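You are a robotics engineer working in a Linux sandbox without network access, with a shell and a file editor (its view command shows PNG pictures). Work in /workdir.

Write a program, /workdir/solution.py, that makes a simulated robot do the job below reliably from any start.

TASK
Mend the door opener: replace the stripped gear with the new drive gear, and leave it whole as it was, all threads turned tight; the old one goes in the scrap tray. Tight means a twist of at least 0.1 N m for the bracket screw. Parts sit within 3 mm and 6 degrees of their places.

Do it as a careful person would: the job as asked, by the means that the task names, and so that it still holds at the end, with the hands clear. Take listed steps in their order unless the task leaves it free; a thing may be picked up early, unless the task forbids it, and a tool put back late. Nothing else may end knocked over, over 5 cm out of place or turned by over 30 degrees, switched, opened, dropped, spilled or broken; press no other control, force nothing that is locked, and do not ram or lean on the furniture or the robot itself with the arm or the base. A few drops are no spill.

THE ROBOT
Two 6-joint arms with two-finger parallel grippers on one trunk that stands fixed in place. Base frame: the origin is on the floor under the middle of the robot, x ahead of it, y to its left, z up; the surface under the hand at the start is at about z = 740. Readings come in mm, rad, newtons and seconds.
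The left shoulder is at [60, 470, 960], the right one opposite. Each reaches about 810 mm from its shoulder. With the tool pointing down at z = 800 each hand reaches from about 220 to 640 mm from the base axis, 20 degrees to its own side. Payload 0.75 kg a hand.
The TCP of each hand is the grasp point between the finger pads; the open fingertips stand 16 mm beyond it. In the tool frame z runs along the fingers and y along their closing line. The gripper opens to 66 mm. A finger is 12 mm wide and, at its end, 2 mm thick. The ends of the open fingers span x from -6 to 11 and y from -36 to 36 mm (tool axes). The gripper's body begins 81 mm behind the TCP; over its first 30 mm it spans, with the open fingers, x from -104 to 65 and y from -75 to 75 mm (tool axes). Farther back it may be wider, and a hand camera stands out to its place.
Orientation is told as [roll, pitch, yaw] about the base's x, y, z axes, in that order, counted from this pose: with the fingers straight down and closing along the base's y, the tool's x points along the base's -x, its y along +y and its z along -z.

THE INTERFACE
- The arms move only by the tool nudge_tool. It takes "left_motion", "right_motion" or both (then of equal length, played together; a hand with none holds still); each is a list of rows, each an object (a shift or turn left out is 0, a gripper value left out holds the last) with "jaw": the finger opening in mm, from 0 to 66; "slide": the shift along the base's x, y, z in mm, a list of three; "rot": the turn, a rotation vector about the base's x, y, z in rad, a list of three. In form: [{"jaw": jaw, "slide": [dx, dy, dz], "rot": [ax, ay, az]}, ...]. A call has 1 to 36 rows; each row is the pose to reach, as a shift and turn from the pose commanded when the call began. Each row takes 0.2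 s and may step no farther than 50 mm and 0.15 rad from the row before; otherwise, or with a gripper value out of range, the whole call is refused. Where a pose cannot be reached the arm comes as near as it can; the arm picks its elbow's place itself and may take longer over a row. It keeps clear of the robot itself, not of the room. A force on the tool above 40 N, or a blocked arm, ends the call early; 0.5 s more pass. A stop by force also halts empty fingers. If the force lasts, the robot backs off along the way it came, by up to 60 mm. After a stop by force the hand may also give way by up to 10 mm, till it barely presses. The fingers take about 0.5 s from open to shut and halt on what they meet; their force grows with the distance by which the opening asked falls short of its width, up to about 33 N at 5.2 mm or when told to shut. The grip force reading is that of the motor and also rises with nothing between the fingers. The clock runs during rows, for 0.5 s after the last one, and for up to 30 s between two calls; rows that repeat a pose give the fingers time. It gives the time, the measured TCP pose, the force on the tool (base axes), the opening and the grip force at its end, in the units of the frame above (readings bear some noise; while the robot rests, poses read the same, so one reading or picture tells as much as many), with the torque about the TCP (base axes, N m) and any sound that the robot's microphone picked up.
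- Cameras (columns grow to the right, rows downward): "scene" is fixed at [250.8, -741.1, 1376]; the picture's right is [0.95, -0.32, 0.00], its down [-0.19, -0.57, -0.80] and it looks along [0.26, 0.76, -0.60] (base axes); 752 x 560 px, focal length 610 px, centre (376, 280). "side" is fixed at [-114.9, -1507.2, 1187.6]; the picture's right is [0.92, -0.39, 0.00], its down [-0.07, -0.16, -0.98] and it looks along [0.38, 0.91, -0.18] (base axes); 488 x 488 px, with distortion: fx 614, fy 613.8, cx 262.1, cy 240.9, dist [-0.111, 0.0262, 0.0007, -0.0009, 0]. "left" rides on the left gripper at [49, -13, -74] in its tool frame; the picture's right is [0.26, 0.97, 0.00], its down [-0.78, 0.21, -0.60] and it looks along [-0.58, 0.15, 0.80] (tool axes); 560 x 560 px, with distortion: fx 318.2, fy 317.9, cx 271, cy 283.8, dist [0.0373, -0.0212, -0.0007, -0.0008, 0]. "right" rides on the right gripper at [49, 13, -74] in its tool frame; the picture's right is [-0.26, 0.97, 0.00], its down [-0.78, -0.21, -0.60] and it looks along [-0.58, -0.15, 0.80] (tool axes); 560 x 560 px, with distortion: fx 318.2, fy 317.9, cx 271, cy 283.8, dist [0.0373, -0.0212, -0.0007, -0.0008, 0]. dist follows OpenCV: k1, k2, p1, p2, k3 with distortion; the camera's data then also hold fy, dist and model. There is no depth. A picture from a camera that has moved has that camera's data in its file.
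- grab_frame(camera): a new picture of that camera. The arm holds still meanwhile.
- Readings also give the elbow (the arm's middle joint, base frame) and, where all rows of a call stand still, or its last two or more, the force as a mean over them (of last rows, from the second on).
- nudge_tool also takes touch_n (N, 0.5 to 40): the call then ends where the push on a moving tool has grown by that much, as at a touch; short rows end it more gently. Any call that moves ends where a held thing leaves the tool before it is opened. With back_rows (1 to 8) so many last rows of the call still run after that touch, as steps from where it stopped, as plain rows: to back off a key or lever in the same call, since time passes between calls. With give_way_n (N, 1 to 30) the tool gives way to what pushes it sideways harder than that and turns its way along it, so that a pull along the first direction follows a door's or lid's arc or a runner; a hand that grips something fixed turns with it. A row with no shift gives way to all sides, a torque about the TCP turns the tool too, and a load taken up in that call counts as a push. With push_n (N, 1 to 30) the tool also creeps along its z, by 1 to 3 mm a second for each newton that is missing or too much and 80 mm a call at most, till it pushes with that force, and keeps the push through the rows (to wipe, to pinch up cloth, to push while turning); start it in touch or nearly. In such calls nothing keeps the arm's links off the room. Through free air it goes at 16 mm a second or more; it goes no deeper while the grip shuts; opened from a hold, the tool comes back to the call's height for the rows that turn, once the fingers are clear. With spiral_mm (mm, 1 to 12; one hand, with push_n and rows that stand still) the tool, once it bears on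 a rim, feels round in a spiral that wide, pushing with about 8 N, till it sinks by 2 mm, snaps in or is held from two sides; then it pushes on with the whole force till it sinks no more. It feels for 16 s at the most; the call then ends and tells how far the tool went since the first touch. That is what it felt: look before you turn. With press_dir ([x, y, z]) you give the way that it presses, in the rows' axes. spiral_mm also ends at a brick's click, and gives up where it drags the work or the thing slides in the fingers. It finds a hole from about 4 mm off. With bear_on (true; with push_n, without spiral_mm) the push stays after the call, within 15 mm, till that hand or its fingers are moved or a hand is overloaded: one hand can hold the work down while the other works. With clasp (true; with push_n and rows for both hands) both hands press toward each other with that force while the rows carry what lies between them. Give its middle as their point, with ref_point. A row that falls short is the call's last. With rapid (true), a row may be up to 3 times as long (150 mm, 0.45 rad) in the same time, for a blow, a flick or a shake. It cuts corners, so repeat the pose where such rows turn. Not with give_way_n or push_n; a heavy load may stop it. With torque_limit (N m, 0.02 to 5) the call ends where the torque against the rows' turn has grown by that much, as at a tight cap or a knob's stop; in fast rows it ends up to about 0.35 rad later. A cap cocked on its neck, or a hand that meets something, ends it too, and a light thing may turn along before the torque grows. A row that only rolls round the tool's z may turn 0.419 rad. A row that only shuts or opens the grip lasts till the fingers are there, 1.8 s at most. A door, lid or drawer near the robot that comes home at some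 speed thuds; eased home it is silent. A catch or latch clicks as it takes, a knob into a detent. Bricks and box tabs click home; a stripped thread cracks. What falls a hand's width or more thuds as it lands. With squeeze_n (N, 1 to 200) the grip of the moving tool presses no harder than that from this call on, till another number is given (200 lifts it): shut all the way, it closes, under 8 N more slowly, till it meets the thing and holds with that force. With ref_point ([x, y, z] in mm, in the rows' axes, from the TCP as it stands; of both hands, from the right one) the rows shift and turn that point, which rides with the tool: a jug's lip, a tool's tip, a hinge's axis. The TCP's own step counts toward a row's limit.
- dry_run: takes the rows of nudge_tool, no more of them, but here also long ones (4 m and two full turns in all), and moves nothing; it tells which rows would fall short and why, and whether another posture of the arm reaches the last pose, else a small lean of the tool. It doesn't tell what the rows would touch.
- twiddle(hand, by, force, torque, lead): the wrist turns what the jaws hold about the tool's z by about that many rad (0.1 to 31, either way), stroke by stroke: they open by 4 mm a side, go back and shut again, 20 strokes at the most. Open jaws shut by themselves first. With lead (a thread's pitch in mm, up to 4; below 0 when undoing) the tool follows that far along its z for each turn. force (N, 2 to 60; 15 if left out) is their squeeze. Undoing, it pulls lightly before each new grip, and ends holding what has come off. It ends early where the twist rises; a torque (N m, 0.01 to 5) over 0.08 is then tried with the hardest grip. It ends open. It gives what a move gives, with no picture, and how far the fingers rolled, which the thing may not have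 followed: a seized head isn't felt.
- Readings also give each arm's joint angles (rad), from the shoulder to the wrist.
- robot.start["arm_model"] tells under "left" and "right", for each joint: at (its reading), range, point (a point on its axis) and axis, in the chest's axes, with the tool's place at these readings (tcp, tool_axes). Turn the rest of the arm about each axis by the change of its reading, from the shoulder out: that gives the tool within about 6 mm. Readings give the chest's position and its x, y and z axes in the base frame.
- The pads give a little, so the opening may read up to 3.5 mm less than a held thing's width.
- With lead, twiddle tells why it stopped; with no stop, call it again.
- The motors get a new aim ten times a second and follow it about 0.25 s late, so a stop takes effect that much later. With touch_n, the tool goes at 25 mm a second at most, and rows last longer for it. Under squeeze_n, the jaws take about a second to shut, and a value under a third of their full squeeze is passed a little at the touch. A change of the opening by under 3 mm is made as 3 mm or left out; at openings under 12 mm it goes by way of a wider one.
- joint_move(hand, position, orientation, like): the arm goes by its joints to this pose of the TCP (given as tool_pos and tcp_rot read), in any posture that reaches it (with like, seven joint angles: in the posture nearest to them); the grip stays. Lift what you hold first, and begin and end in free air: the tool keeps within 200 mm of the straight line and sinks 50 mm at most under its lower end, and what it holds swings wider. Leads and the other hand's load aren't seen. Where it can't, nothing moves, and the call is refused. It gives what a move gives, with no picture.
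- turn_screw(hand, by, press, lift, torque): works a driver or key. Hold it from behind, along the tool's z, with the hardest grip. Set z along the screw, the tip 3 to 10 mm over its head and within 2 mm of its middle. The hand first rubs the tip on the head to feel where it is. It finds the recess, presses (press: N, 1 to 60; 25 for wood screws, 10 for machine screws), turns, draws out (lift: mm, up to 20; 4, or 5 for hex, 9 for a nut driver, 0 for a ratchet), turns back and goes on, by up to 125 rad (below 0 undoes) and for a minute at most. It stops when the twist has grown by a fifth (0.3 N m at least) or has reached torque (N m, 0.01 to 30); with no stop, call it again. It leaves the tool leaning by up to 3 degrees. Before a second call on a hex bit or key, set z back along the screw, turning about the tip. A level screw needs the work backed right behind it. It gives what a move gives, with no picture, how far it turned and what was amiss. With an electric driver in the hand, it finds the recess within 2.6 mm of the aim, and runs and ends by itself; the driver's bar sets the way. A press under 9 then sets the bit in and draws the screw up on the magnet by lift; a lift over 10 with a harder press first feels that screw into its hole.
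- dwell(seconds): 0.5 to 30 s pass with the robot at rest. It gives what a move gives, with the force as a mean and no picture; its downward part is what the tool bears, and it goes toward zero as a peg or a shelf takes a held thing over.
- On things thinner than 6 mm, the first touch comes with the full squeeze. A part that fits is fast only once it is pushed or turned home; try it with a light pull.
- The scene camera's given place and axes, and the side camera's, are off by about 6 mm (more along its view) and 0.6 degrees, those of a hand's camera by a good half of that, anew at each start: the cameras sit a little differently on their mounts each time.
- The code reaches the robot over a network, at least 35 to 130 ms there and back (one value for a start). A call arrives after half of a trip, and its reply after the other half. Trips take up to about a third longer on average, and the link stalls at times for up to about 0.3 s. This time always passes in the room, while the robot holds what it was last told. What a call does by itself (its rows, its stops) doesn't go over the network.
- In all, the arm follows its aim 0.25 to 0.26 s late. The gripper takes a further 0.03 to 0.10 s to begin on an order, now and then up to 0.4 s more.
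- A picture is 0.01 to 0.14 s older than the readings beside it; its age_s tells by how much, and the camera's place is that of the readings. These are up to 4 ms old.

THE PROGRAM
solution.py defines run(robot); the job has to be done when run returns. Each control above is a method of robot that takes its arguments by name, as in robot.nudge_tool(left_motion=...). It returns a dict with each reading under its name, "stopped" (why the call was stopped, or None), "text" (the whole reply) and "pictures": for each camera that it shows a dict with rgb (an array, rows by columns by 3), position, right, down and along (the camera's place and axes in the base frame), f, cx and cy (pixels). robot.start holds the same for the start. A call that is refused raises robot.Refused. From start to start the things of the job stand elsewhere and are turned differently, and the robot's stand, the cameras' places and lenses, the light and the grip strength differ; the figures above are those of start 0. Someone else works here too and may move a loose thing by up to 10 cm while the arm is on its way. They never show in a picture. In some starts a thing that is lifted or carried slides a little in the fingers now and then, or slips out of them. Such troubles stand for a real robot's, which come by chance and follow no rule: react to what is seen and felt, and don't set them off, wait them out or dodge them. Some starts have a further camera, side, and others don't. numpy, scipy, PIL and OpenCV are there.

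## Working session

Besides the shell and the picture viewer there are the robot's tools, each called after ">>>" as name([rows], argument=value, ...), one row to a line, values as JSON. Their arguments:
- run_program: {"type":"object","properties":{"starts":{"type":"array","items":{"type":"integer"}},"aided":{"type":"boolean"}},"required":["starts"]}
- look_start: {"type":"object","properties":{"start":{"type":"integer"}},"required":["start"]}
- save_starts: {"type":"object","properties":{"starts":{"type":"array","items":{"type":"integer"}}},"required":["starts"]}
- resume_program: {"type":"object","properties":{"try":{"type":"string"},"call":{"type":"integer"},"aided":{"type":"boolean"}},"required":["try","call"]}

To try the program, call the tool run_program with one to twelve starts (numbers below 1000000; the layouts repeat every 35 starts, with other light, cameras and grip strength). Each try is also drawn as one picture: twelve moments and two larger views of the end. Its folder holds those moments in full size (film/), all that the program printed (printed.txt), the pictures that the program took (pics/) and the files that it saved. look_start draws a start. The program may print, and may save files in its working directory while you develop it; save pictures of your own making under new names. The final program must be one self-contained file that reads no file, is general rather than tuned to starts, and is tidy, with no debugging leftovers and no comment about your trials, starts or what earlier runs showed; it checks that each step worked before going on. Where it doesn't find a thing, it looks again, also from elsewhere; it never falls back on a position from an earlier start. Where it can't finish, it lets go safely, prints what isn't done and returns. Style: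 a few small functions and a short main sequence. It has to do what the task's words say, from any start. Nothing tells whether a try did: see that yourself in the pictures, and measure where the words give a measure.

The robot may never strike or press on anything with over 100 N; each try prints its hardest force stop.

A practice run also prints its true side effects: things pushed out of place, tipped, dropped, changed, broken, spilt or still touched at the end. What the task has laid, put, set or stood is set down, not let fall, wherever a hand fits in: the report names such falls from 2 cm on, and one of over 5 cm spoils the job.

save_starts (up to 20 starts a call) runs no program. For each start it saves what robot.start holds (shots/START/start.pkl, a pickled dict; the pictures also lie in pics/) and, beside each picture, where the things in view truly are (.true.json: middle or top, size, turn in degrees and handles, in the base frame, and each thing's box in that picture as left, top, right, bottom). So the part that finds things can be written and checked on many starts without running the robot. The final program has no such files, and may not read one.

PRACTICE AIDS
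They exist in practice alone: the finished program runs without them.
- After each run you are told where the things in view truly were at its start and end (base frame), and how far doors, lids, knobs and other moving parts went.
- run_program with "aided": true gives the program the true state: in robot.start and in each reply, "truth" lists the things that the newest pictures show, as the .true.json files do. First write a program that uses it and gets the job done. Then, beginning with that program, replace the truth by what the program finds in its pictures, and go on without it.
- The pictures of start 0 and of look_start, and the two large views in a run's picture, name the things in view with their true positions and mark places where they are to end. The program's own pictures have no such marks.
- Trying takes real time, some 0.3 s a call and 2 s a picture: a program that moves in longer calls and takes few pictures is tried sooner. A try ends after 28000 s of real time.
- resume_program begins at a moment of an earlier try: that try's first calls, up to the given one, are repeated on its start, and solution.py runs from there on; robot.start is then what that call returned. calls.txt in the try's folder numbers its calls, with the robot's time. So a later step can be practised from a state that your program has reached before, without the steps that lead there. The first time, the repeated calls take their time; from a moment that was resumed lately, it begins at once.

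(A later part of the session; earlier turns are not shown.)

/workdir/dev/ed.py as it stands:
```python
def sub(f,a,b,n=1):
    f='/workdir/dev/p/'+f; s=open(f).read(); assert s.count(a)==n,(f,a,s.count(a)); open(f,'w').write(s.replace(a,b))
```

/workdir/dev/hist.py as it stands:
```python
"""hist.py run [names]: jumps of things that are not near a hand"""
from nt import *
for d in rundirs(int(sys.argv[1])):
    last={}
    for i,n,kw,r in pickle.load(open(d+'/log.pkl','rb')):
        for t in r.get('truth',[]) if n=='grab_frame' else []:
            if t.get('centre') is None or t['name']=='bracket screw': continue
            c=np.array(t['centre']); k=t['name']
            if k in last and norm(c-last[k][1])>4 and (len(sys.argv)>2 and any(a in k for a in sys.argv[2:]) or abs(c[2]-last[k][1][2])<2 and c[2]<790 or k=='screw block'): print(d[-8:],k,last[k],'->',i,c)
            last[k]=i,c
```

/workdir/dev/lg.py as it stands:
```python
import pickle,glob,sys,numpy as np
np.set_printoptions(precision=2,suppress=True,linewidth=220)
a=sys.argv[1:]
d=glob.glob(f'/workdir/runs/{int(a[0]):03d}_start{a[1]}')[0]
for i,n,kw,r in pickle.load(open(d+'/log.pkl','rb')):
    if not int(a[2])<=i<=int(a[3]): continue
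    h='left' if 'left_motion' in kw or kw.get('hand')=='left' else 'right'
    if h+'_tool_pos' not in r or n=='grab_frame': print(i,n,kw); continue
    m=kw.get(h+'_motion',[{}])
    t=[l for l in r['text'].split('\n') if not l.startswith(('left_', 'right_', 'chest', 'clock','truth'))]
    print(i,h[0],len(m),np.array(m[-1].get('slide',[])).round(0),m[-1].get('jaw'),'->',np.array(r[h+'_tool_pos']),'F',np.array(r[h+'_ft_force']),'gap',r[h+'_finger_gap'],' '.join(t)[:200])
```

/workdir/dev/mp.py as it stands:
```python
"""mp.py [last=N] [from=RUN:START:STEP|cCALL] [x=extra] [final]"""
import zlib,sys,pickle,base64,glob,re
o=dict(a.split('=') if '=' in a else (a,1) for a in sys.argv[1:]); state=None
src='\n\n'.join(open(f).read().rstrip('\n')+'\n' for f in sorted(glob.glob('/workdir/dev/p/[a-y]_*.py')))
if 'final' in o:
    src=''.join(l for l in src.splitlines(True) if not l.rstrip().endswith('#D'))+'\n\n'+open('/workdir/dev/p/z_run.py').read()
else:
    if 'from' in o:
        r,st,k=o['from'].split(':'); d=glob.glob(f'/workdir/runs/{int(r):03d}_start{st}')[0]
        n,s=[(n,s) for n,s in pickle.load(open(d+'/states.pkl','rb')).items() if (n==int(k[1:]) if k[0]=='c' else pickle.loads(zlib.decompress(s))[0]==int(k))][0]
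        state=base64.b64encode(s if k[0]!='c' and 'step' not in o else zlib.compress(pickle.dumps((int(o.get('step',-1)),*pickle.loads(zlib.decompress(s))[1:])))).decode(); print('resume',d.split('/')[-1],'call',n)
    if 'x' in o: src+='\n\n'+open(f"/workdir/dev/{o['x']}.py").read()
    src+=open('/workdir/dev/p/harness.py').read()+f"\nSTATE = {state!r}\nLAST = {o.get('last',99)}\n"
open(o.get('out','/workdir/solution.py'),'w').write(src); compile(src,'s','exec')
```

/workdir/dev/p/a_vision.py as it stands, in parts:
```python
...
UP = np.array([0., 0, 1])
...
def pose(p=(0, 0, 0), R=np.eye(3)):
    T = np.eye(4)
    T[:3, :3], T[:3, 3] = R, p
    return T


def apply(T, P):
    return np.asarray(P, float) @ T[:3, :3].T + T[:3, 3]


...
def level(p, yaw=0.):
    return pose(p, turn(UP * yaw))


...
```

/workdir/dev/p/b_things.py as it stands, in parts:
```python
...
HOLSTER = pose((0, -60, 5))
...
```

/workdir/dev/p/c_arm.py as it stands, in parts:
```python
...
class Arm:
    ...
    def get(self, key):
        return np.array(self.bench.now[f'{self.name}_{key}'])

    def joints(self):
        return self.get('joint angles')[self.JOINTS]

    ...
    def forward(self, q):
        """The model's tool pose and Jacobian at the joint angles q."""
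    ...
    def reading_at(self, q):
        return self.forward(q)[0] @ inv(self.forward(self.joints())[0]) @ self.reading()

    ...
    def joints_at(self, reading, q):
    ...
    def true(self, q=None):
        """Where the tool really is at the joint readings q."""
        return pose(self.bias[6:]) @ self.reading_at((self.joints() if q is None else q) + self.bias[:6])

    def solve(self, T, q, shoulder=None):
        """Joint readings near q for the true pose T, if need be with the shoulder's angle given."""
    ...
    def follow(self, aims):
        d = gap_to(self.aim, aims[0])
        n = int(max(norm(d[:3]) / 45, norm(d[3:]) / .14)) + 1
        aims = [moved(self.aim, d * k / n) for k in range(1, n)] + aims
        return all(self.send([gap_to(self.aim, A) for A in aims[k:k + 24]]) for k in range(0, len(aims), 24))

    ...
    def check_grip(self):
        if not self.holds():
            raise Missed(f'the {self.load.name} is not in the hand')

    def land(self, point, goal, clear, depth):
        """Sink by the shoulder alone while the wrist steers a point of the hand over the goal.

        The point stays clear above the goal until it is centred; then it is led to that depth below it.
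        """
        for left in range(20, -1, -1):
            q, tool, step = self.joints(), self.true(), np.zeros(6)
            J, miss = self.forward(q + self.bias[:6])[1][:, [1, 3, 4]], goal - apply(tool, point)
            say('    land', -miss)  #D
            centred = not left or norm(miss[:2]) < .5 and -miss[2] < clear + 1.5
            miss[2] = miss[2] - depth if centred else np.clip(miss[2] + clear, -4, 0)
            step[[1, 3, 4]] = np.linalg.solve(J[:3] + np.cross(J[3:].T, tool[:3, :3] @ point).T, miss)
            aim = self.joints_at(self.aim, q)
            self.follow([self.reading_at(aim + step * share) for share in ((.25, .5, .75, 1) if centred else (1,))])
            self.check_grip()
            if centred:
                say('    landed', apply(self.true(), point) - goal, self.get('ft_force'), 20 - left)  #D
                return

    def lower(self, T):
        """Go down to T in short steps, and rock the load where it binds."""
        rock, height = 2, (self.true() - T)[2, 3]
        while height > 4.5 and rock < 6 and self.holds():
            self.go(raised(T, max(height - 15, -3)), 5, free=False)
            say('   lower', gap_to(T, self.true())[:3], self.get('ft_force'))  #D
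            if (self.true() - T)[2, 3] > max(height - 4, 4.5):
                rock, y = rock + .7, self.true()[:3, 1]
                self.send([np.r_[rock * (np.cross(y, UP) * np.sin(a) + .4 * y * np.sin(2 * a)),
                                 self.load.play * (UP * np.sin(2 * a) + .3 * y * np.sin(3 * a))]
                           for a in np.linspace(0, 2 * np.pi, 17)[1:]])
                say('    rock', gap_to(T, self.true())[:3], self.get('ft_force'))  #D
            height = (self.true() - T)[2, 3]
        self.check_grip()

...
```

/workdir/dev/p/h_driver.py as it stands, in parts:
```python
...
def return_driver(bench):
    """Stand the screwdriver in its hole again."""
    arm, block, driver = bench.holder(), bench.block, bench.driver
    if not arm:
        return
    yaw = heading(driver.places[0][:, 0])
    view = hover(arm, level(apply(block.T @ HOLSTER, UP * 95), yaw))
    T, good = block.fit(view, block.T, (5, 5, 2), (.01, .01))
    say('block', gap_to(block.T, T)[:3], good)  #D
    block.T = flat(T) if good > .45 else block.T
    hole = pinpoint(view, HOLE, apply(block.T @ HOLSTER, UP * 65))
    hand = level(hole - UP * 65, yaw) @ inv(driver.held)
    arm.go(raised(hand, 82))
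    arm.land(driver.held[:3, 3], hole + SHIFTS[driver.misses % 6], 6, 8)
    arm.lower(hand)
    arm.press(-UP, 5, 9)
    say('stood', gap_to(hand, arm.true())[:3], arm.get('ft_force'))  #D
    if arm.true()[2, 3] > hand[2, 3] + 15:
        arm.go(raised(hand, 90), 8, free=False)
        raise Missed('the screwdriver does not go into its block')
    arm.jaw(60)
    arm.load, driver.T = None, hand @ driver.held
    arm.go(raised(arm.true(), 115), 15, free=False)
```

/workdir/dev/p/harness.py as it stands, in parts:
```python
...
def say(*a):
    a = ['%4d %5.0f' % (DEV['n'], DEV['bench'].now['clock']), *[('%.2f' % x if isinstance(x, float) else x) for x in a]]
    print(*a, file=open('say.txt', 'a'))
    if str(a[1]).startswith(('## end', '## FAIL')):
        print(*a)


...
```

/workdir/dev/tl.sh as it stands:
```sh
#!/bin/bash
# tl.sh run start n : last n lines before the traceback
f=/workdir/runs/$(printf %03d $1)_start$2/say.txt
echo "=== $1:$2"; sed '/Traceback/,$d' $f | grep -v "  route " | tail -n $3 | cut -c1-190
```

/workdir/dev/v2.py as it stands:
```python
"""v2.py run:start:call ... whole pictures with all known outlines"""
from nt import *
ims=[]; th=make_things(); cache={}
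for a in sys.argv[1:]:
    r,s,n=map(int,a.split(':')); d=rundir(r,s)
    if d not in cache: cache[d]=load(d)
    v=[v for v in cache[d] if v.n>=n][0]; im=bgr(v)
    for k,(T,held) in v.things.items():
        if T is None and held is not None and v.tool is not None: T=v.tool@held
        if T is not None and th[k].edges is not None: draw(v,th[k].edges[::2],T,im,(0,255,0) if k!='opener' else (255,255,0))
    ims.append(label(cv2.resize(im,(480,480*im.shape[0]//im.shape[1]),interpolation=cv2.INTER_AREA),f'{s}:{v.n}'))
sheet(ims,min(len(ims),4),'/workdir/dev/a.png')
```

View /workdir/dev/a.png

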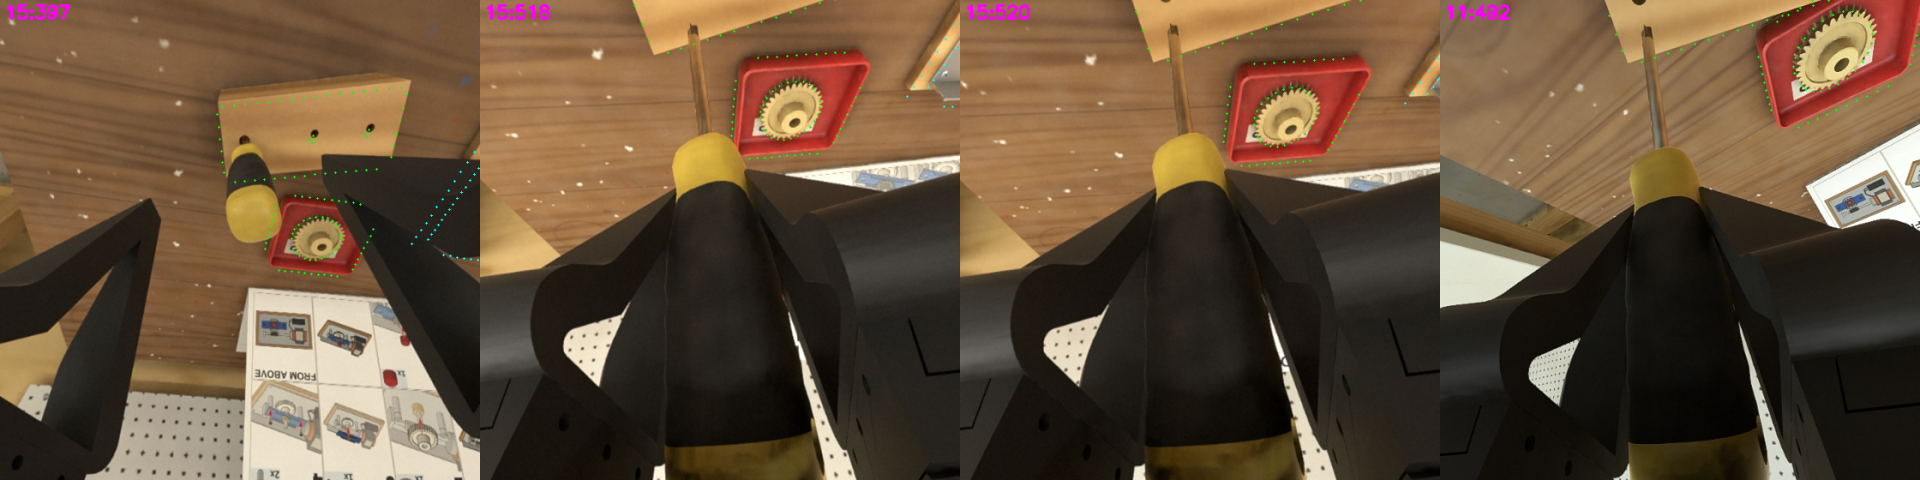

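```bash
cd /workdir/dev; python3 - <<'E'
from ed import sub
s=open('p/c_arm.py').read()
a=s.index("        for left in range(20, -1, -1):"); b=s.index("    def lower(")
s=s[:a]+'''        for left in range(20, -1, -1):
            q, tool, step = self.joints(), self.true(), np.zeros(6)
            J, miss = self.forward(q + self.bias[:6])[1], goal - apply(tool, point)
            J = J[:3] + np.cross(J[3:].T, tool[:3, :3] @ point).T
            say('    land', -miss)  #D
            centred = not left or norm(miss[:2]) < .5 and -miss[2] < clear + 1.5
            step[1] = (miss[2] - depth if centred else np.clip(miss[2] + clear, -4, 0)) / J[2, 1]
            step[3:5] = np.linalg.solve(J[:2, 3:5], miss[:2] - J[:2, 1] * step[1] if centred else .8 * miss[:2])
            aim = self.joints_at(self.aim, q)
            self.follow([self.reading_at(aim + step * share) for share in (.25, .5, .75) * centred + (1, 1, 1)])
            self.check_grip()
            if centred:
                say('    landed', apply(self.true(), point) - goal, self.get('ft_force'), 20 - left)  #D
                return

'''+s[b:]
s=s.replace("centred = not left or norm(miss[:2]) < .5 and -miss[2] < clear + 1.5","centred = bool(not left or norm(miss[:2]) < .5 and -miss[2] < clear + 1.5)")
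open('p/c_arm.py','w').write(s)
sub('h_driver.py',"level(apply(block.T @ HOLSTER, UP * 95), yaw))","level(apply(block.T @ HOLSTER, UP * 92), yaw) @ pose((-24, 12, 0)))")
E
cat > sm.py <<'E'
"""sm.py run : summary of troubles"""
import sys,glob,re
for r in sys.argv[1:]:
  for d in sorted(glob.glob(f'/workdir/runs/{int(r):03d}_*')):
    L=open(d+'/say.txt').read().splitlines(); step=''; out=[]; rocks={}; land=[]; sweeps=0
    for l in L:
        w=l.split()
        if len(w)<3: continue
        if w[2]=='##': step=w[3]
        if w[2]=='rock': rocks[step]=rocks.get(step,0)+1
        if w[2]=='landed': land.append(w[-1])
        if w[2]=='lean': sweeps+=1
        if w[2]=='MISSED' or w[2]=='STOPPED' and not ('twist' in l or 'torque' in l): out.append(f'   [{step}] {w[0]} '+' '.join(w[2:])[:110])
        if 'Failed' in w[0] or 'Error' in w[0]: out.append('   '+l[:150])
    print(d.split('/')[-1],' '.join(L[-1].split()[:6]),'| rocks',rocks,'land',','.join(land),'sweeps',sweeps); out and print('\n'.join(out))
E
python3 mp.py
```

```text
(no output)
```

>>> run_program(starts=[0,1,3,7,10,11], aided=true)

```text
start 0: the program ran to its end; ended at 527 s after 297 calls; force stops 0; side effects: opn worn is still touched; picture: runs/052_start0/film.png
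truly, at the start (base frame, mm): new drive gear middle [483.0, 324.0, 755.0], turned -6.0 degrees; bearing bracket middle [450.0, -40.0, 818.0], turned -90.0 degrees; chain sprocket middle [450.0, -40.0, 833.0], turned -90.0 degrees; bracket screw middle [450.0, -98.0, 811.0], turned -90.0 degrees; shaft cap middle [450.0, -40.0, 851.0], turned -90.0 degrees; stripped gear middle [450.0, -40.0, 789.0], turned -90.0 degrees; scrap tray inside top [547.0, -323.0, 744.0], turned 4.0 degrees; cross screwdriver middle [424.0, -339.0, 848.0], turned -96.0 degrees; screw block middle [408.0, -278.0, 775.0], turned -78.0 degrees; scrap tray middle [547.0, -323.0, 754.0], turned -86.0 degrees
truly, at the end (base frame, mm): new drive gear middle [483.0, 324.0, 755.0], turned -6.0 degrees; bearing bracket middle [293.0, 11.0, 763.0], turned -115.0 degrees; chain sprocket middle [292.0, 9.0, 748.0], turned -74.0 degrees; bracket screw middle [317.0, 64.0, 756.0], turned -139.0 degrees; bracket screw middle [269.0, -40.0, 756.0], turned -92.0 degrees; shaft cap middle [340.0, -38.0, 748.0], turned -81.0 degrees; stripped gear middle [325.0, -274.0, 1032.0], turned -138.0 degrees; scrap tray inside top [547.0, -323.0, 744.0], turned 4.0 degrees; cross screwdriver middle [424.0, -339.0, 848.0], turned -96.0 degrees; screw block middle [408.0, -278.0, 775.0], turned -78.0 degrees; scrap tray middle [547.0, -323.0, 754.0], turned -86.0 degrees
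<run_path>.Failed: the scrap tray is not where it was
 297   526 ## FAILED in 6

start 1: the program ran to its end; ended at 420 s after 213 calls; force stops 0; side effects: opn bridge is still touched; picture: runs/052_start1/film.png
truly, at the start (base frame, mm): new drive gear middle [377.0, 179.0, 755.0], turned -69.0 degrees; bearing bracket middle [450.0, -90.0, 818.0], turned -90.0 degrees; chain sprocket middle [450.0, -90.0, 833.0], turned -90.0 degrees; bracket screw middle [450.0, -32.0, 811.0], turned -90.0 degrees; bracket screw middle [450.0, -148.0, 811.0], turned -90.0 degrees; shaft cap middle [450.0, -90.0, 851.0], turned -90.0 degrees; stripped gear middle [450.0, -90.0, 789.0], turned -90.0 degrees; scrap tray inside top [601.0, -303.0, 744.0], turned 0.0 degrees; cross screwdriver middle [458.0, -364.0, 848.0], turned -91.0 degrees; screw block middle [437.0, -304.0, 775.0], turned -73.0 degrees
truly, at the end (base frame, mm): new drive gear middle [377.0, 179.0, 755.0], turned -69.0 degrees; bearing bracket middle [243.0, 9.0, 804.0], turned -117.0 degrees; chain sprocket middle [295.0, -21.0, 748.0], turned -72.0 degrees; bracket screw middle [270.0, 61.0, 797.0], turned -109.0 degrees; bracket screw middle [217.0, -42.0, 796.0], turned -112.0 degrees; shaft cap middle [330.0, -91.0, 748.0], turned -80.0 degrees; stripped gear middle [450.0, -90.0, 789.0], turned -90.0 degrees; scrap tray inside top [601.0, -303.0, 744.0], turned 0.0 degrees; screw block middle [437.0, -304.0, 775.0], turned -73.0 degrees; cross screwdriver middle [458.0, -364.0, 848.0], turned -91.0 degrees
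<run_path>.Failed: the sprocket is not where it was
 213   420 ## FAILED in 5

start 3: the program ran to its end; ended at 126 s after 93 calls; force stops 0; side effects: none; picture: runs/052_start3/film.png
truly, at the start (base frame, mm): new drive gear middle [480.0, 429.0, 755.0], turned -46.0 degrees; bearing bracket middle [450.0, 60.0, 818.0], turned -90.0 degrees; chain sprocket middle [450.0, 60.0, 833.0], turned -90.0 degrees; bracket screw middle [450.0, 118.0, 811.0], turned -90.0 degrees; bracket screw middle [450.0, 2.0, 811.0], turned -90.0 degrees; shaft cap middle [450.0, 60.0, 851.0], turned -90.0 degrees; stripped gear middle [450.0, 60.0, 789.0], turned -90.0 degrees; scrap tray inside top [545.0, -194.0, 744.0], turned 16.0 degrees; cross screwdriver middle [352.0, -187.0, 848.0], turned -95.0 degrees; screw block middle [334.0, -126.0, 775.0], turned -77.0 degrees; scrap tray middle [545.0, -194.0, 754.0], turned -74.0 degrees
truly, at the end (base frame, mm): new drive gear middle [480.0, 429.0, 755.0], turned -46.0 degrees; bearing bracket middle [450.0, 60.0, 818.0], turned -90.0 degrees; chain sprocket middle [448.0, 63.0, 854.0], turned -94.0 degrees; bracket screw middle [450.0, 118.0, 811.0], turned -90.0 degrees; bracket screw middle [450.0, 2.0, 811.0], turned -90.0 degrees; shaft cap middle [340.0, 62.0, 748.0], turned -98.0 degrees; stripped gear middle [450.0, 60.0, 789.0], turned -90.0 degrees; scrap tray inside top [545.0, -194.0, 744.0], turned 16.0 degrees; cross screwdriver middle [352.0, -187.0, 848.0], turned -95.0 degrees; screw block middle [334.0, -126.0, 775.0], turned -77.0 degrees; scrap tray middle [545.0, -194.0, 754.0], turned -74.0 degrees
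<run_path>.Failed: the sprocket was not found
  93   125 ## FAILED in 2

start 7: the program ran to its end; ended at 395 s after 218 calls; force stops 9, the hardest at 52 N; side effects: opn bridge is still touched; picture: runs/052_start7/film.png
truly, at the start (base frame, mm): new drive gear middle [641.0, 381.0, 755.0], turned -109.0 degrees; bearing bracket middle [450.0, -40.0, 818.0], turned -90.0 degrees; chain sprocket middle [450.0, -40.0, 833.0], turned -90.0 degrees; bracket screw middle [450.0, -98.0, 811.0], turned -90.0 degrees; shaft cap middle [450.0, -40.0, 851.0], turned -90.0 degrees; stripped gear middle [450.0, -40.0, 789.0], turned -90.0 degrees; scrap tray inside top [575.0, -323.0, 744.0], turned -16.0 degrees; cross screwdriver middle [345.0, -405.0, 848.0], turned -97.0 degrees; screw block middle [330.0, -343.0, 775.0], turned -79.0 degrees; leaflet middle [692.0, 30.0, 873.0], turned -89.0 degrees; scrap tray middle [575.0, -323.0, 754.0], turned -106.0 degrees
truly, at the end (base frame, mm): new drive gear middle [641.0, 381.0, 755.0], turned -109.0 degrees; bearing bracket middle [450.0, -40.0, 831.0], turned -91.0 degrees; chain sprocket middle [296.0, 13.0, 748.0], turned -76.0 degrees; bracket screw middle [450.0, 18.0, 817.0], turned 166.0 degrees; bracket screw middle [449.0, -97.0, 831.0], turned -75.0 degrees; shaft cap middle [343.0, -35.0, 748.0], turned -82.0 degrees; stripped gear middle [450.0, -40.0, 789.0], turned -90.0 degrees; scrap tray inside top [575.0, -323.0, 744.0], turned -16.0 degrees; leaflet middle [692.0, 30.0, 873.0], turned -89.0 degrees; scrap tray middle [575.0, -323.0, 754.0], turned -106.0 degrees; screw block middle [330.0, -343.0, 775.0], turned -79.0 degrees; cross screwdriver middle [345.0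, -405.0, 848.0], turned -97.0 degrees
<run_path>.Failed: the right arm was stopped on its way
 218   395 ## FAILED in 5

start 10: the program ran to its end; ended at 609 s after 355 calls; force stops 0; side effects: opn worn is still touched; picture: runs/052_start10/film.png
truly, at the start (base frame, mm): new drive gear middle [523.0, 304.0, 755.0], turned 75.0 degrees; bearing bracket middle [400.0, 10.0, 818.0], turned -90.0 degrees; chain sprocket middle [400.0, 10.0, 833.0], turned -90.0 degrees; bracket screw middle [400.0, 68.0, 811.0], turned -90.0 degrees; bracket screw middle [400.0, -48.0, 811.0], turned -90.0 degrees; shaft cap middle [400.0, 10.0, 851.0], turned -90.0 degrees; stripped gear middle [400.0, 10.0, 789.0], turned -90.0 degrees; scrap tray inside top [634.0, -214.0, 744.0], turned -9.0 degrees; cross screwdriver middle [335.0, -335.0, 848.0], turned -112.0 degrees; screw block middle [337.0, -271.0, 775.0], turned -94.0 degrees; scrap tray middle [634.0, -214.0, 754.0], turned -99.0 degrees
truly, at the end (base frame, mm): new drive gear middle [523.0, 304.0, 755.0], turned 75.0 degrees; bearing bracket middle [274.0, 133.0, 763.0], turned -97.0 degrees; chain sprocket middle [273.0, 132.0, 748.0], turned -94.0 degrees; bracket screw middle [282.0, 190.0, 756.0], turned -119.0 degrees; bracket screw middle [267.0, 75.0, 756.0], turned -83.0 degrees; shaft cap middle [285.0, 10.0, 748.0], turned -101.0 degrees; stripped gear middle [322.0, -139.0, 1024.0], turned -155.0 degrees; scrap tray inside top [634.0, -214.0, 744.0], turned -9.0 degrees; cross screwdriver middle [335.0, -339.0, 848.0], turned -125.0 degrees; screw block middle [337.0, -272.0, 775.0], turned -94.0 degrees; scrap tray middle [634.0, -214.0, 754.0], turned -99.0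 degrees
<run_path>.Failed: the scrap tray is not where it was
 355   609 ## FAILED in 6

start 11: the program ran to its end; ended at 770 s after 433 calls; force stops 0; side effects: none; picture: runs/052_start11/film.png
truly, at the start (base frame, mm): new drive gear middle [670.0, 300.0, 755.0], turned -31.0 degrees; bearing bracket middle [450.0, -90.0, 818.0], turned -90.0 degrees; chain sprocket middle [450.0, -90.0, 833.0], turned -90.0 degrees; bracket screw middle [450.0, -32.0, 811.0], turned -90.0 degrees; bracket screw middle [450.0, -148.0, 811.0], turned -90.0 degrees; shaft cap middle [450.0, -90.0, 851.0], turned -90.0 degrees; stripped gear middle [450.0, -90.0, 789.0], turned -90.0 degrees; scrap tray inside top [519.0, -331.0, 744.0], turned -7.0 degrees; cross screwdriver middle [352.0, -446.0, 848.0], turned -130.0 degrees; screw block middle [373.0, -386.0, 775.0], turned -112.0 degrees
truly, at the end (base frame, mm): new drive gear middle [450.0, -90.0, 789.0], turned -133.0 degrees; bearing bracket middle [450.0, -90.0, 818.0], turned -90.0 degrees; chain sprocket middle [294.0, -56.0, 748.0], turned -75.0 degrees; bracket screw middle [450.0, -32.0, 816.0], turned -7.0 degrees; bracket screw middle [450.0, -148.0, 811.0], turned -145.0 degrees; shaft cap middle [343.0, -92.0, 748.0], turned -82.0 degrees; stripped gear middle [517.0, -333.0, 759.0], turned -78.0 degrees; scrap tray inside top [519.0, -331.0, 744.0], turned -7.0 degrees; scrap tray middle [519.0, -331.0, 754.0], turned -97.0 degrees; screw block middle [373.0, -386.0, 775.0], turned -112.0 degrees; leaflet middle [801.0, -176.0, 873.0], turned -79.0 degrees; cross screwdriver middle [352.0, -446.0, 848.0], turned -130.0 degrees
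<run_path>.Failed: the left screw does not turn
 433   770 ## FAILED in 10
```

```bash
cd /workdir/dev; python3 sm.py 52; python3 hist.py 52
```

```text
052_start0 297 526 ## FAILED in 6 | rocks {} land  sweeps 0
   [6] 203 MISSED the scrap tray is not where it was
   [6] 212 MISSED the scrap tray is not where it was
   [6] 221 MISSED the scrap tray is not where it was
   [6] 250 MISSED the scrap tray is not where it was
   [6] 259 MISSED the scrap tray is not where it was
   [6] 268 MISSED the scrap tray is not where it was
   [6] 297 MISSED the scrap tray is not where it was
   <run_path>.Failed: the scrap tray is not where it was
052_start1 213 420 ## FAILED in 5 | rocks {} land  sweeps 0
   [5] 183 MISSED the sprocket is not where it was
   [5] 188 MISSED the sprocket is not where it was
   [5] 193 MISSED the sprocket is not where it was
   [5] 198 MISSED the sprocket is not where it was
   [5] 203 MISSED the sprocket is not where it was
   [5] 208 MISSED the sprocket is not where it was
   [5] 213 MISSED the sprocket is not where it was
   <run_path>.Failed: the sprocket is not where it was
052_start10 355 609 ## FAILED in 6 | rocks {} land  sweeps 0
   [6] 233 MISSED the scrap tray is not where it was
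   [6] 240 MISSED the scrap tray is not where it was
   [6] 262 MISSED the scrap tray is not where it was
   [6] 305 MISSED the scrap tray is not where it was
   [6] 312 MISSED the scrap tray is not where it was
   [6] 319 MISSED the scrap tray is not where it was
   [6] 355 MISSED the scrap tray is not where it was
   <run_path>.Failed: the scrap tray is not where it was
052_start11 433 770 ## FAILED in 10 | rocks {'7': 1, '8': 2} land 6,10 sweeps 0
   [5] 178 MISSED the sprocket is not where it was
   [5] 183 MISSED the sprocket is not where it was
   [5] 188 MISSED the sprocket is not where it was
   [5] 193 MISSED the sprocket is not where it was
   [5] 198 MISSED the sprocket is not where it was
   [5] 203 MISSED the sprocket is not where it was
   <run_path>.Failed: the left screw does not turn
052_start3 93 125 ## FAILED in 2 | rocks {} land  sweeps 0
   [2] 47 STOPPED stopped in row 12 (left hand): the held thing left the tool; the commanded pose is now the measured on
   [2] 48 MISSED the sprocket is not in the hand
   <run_path>.Failed: the sprocket was not found
052_start7 218 395 ## FAILED in 5 | rocks {} land  sweeps 0
   [3] 110 STOPPED stopped in row 10 (left hand): the held thing left the tool; the commanded pose is now the measured on
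   [5] 186 STOPPED stopped in row 14 (right hand): the held thing left the tool; the commanded pose is now the measured o
   [5] 187 MISSED the bracket is not in the hand
   [5] 201 STOPPED stopped in row 9 (right hand): the force on the tool passed its limit at 49 N (the readings are from a
   [5] 203 STOPPED stopped in row 9 (right hand): the force on the tool passed its limit at 49 N (the readings are from a
   [5] 205 STOPPED stopped in row 9 (right hand): the force on the tool passed its limit at 49 N (the readings are from a
   [5] 207 STOPPED stopped in row 5 (right hand): the force on the tool passed its limit at 40 N (the readings are from a
   [5] 208 MISSED the right arm was stopped on its way
   [5] 209 STOPPED stopped in row 4 (right hand): the force on the tool passed its limit at 40 N (the readings are from a
   [5] 210 MISSED the right arm was stopped on its way
   [5] 211 STOPPED stopped in row 4 (right hand): the force on the tool passed its limit at 40 N (the readings are from a
   [5] 212 MISSED the right arm was stopped on its way
   [5] 213 STOPPED stopped in row 4 (right hand): the force on the tool passed its limit at 40 N (the readings are from a
   [5] 214 MISSED the right arm was stopped on its way
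   [5] 215 STOPPED stopped in row 5 (right hand): the force on the tool passed its limit at 40 N (the readings are from a
   [5] 216 MISSED the right arm was stopped on its way
   [5] 217 STOPPED stopped in row 5 (right hand): the force on the tool passed its limit at 52 N (the readings are from a
   [5] 218 MISSED the right arm was stopped on its way
   <run_path>.Failed: the right arm was stopped on its way
```

```bash
cd /workdir/dev; python3 v2.py 52:0:201 52:0:248 52:10:231 52:1:181 52:11:176 52:3:42 52:3:53 52:7:180; R=../runs; grep -h "spot\|find" $R/052_start0/say.txt | tail -4; ./tl.sh 52 3 200 | sed -n '/## 2/,$p' | grep -v "locate\|find" | cut -c1-140| head -20; python3 lg.py 52 3 43 48; sed -n '/## 3/,/## 4/p' $R/052_start7/say.txt | grep -v "route\|locate" | cut -c1-130;  sed -n '/## 10/,$p' $R/052_start11/say.txt | grep "stroke\|head\|STOP" | cut -c1-150 | head
```

```text
 292   520 spot scrap tray [-6.11 -7.71  0.79] [-0.02 -0.03  0.37] 0.51
 293   520 find scrap tray [ 551.88 -305.99  742.02] 0.50
 296   526 find scrap tray None 0.00
 297   526 find scrap tray [ 554.48 -303.96  737.44] 0.74
  36    58 ## 2 take off the sprocket
  36    58 free spot sprocket 21.74 [294. 164. 740.]
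  36    58 choose sprocket left cost 2.40 tilt 0.00 [442.  55. 825.] 0.00 48 [294. 164. 740.] -0.00 46
  41    65 spot on shaft sprocket [-0.53  0.11  0.15] [ 0. -0.  0.] 0.73
  41    65    * chain sprocket [450.0, 60.0, 833.0] -90.00 0
  46    72 pinched sprocket [ 0.04 -0.52  1.51] 22.3 [ 1.3 -1.3  0.5]
  47    76 STOPPED stopped in row 12 (left hand): the held thing left the tool; the commanded pose is now the measured one [441.61  52.93 90
  48    77 MISSED the sprocket is not in the hand
  52    80 spot on shaft sprocket [ 0.31  0.14 -0.33] [-0.  0.  0.] 0.12
  52    80    * chain sprocket [448.0, 63.0, 854.0] -94.00 28
43 l 2 [ 1. -1.  6.] None -> [454.   58.9 850.3] F [ 1.8 -1.   0.6] gap 46.4 left joints allow a turn about the tool's z of: [2.967, -2.967]
44 l 2 [-0.  0. -1.] None -> [453.9  58.8 850.1] F [ 2.6 -1.7 -0.4] gap 46.4 left joints allow a turn about the tool's z of: [2.967, -2.967]
45 l 2 [-0.  0. -1.] None -> [453.8  58.9 850. ] F [ 1.8 -0.9  0.1] gap 46.4 left joints allow a turn about the tool's z of: [2.967, -2.967]
46 l 3 [0. 0. 0.] 0 -> [452.5  58.5 849.9] F [ 1.3 -1.3  0.5] gap 22.3 left joints allow a turn about the tool's z of: [2.967, -2.967]
47 l 13 [ 1.  1. 64.] None -> [451.2  58.9 900.4] F [ 3.9 -3.2  1.3] gap 0.0 left joints allow a turn about the tool's z of: [2.967, -2.967] stopped in row 12 (left hand): the held thing left the tool; the commanded pose is now the measured one
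48 l 1 [] None -> [451.2  58.9 900.4] F [-1.1  1.4 -0.3] gap 0.0 
  61    92 ## 3 undo the left screw
  70   111   stroke [-1.15 -0.31  0.55] [0.11 0.62 1.56] [ 4.6 -6.1  9.2] 9.2
  75   123   stroke [-0.86 -0.07  0.62] [0.24 0.38 0.85] [ 3.7 -3.1 11.4] 9.5
  80   135   stroke [-0.7  -0.51  0.64] [0.34 0.03 1.03] [ 2.8 -1.9  8.7] 9.5
  85   147   stroke [-1.24  0.38  0.56] [-0.08  1.    0.61] [ 2.4 -1.9 11.5] 9.5
  90   159   stroke [-0.31  0.09  0.75] [0.04 0.36 1.13] [-4.1  3.1  5.6] 9.5
  95   171   stroke [-1.09  0.43  0.54] [-0.08  0.85  0.83] [-9.8 11.7  6.2] 9.5
 100   183   stroke [-0.7   0.83  0.55] [ 0.49 -0.11  1.14] [-0.2  1.4  8.6] 9.5
 105   194   stroke [-0.3  -0.6   0.53] [0.5  0.36 0.53] [-2.1  3.1  6.1] 9.5
 110   205 STOPPED stopped in row 10 (left hand): the held thing left the tool; the commanded pose is now the measured one [468.57
 111   206   stroke [-1.73 -0.45  0.62] [7.8  8.57 0.7 ] [ 7.1 -9.   5.8] 0.0
 116   210   head [0.26 0.19 6.9 ] 1.00 True
 116   210    * bracket screw [450.0, 18.0, 817.0] 174.00 0
 116   210    * bracket screw [450.0, -98.0, 811.0] -90.00 0
 118   212   head [0.33 0.25 6.73] 0.43 True
 118   212    * bracket screw [450.0, 18.0, 817.0] 174.00 0
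 118   212    * bracket screw [450.0, -98.0, 811.0] -90.00 0
 120   213   head [ 0.49 -0.06  5.61] 1.00 True
 120   213    * bracket screw [450.0, 18.0, 817.0] 174.00 0
 120   213    * bracket screw [450.0, -98.0, 811.0] -90.00 0
 122   215   head [0.47 0.35 6.4 ] 1.00 True
 122   215    * bracket screw [450.0, 18.0, 817.0] 174.00 0
 122   215    * bracket screw [450.0, -98.0, 811.0] -90.00 0
 122   215 ## 4 undo the right screw
 387   717 STOPPED stopped in row 8 (right hand): the torque grew by the amount asked; the commanded pose is now the measured one [462.6  -39.52 832.0
 388   717   stroke [ 0.53  0.18 -0.54] [ 0.1  -0.4  -0.45] [-3.8 -3.7 -3.7] 9.6
 392   721   head [-0.54  0.38  5.94] 1.00 True
 394   723   head [-0.52  0.18  6.3 ] 1.00 True
 400   733 STOPPED stopped in row 8 (right hand): the torque grew by the amount asked; the commanded pose is now the measured one [462.36 -38.28 832.3
 401   733   stroke [-0.07 -0.03 -0.16] [-0.19  0.72 -0.07] [-8.8 -9.4 -5.6] 9.6
 405   737   head [-0.5   0.35  5.78] 1.00 True
 407   739   head [-0.43  0.2   6.11] 1.00 True
 413   748 STOPPED stopped in row 7 (right hand): the torque grew by the amount asked; the commanded pose is now the measured one [463.05 -38.82 832.5
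 414   749   stroke [0.7  0.13 0.06] [0.45 0.24 0.14] [-5.  -5.6 -4. ] 9.6
```

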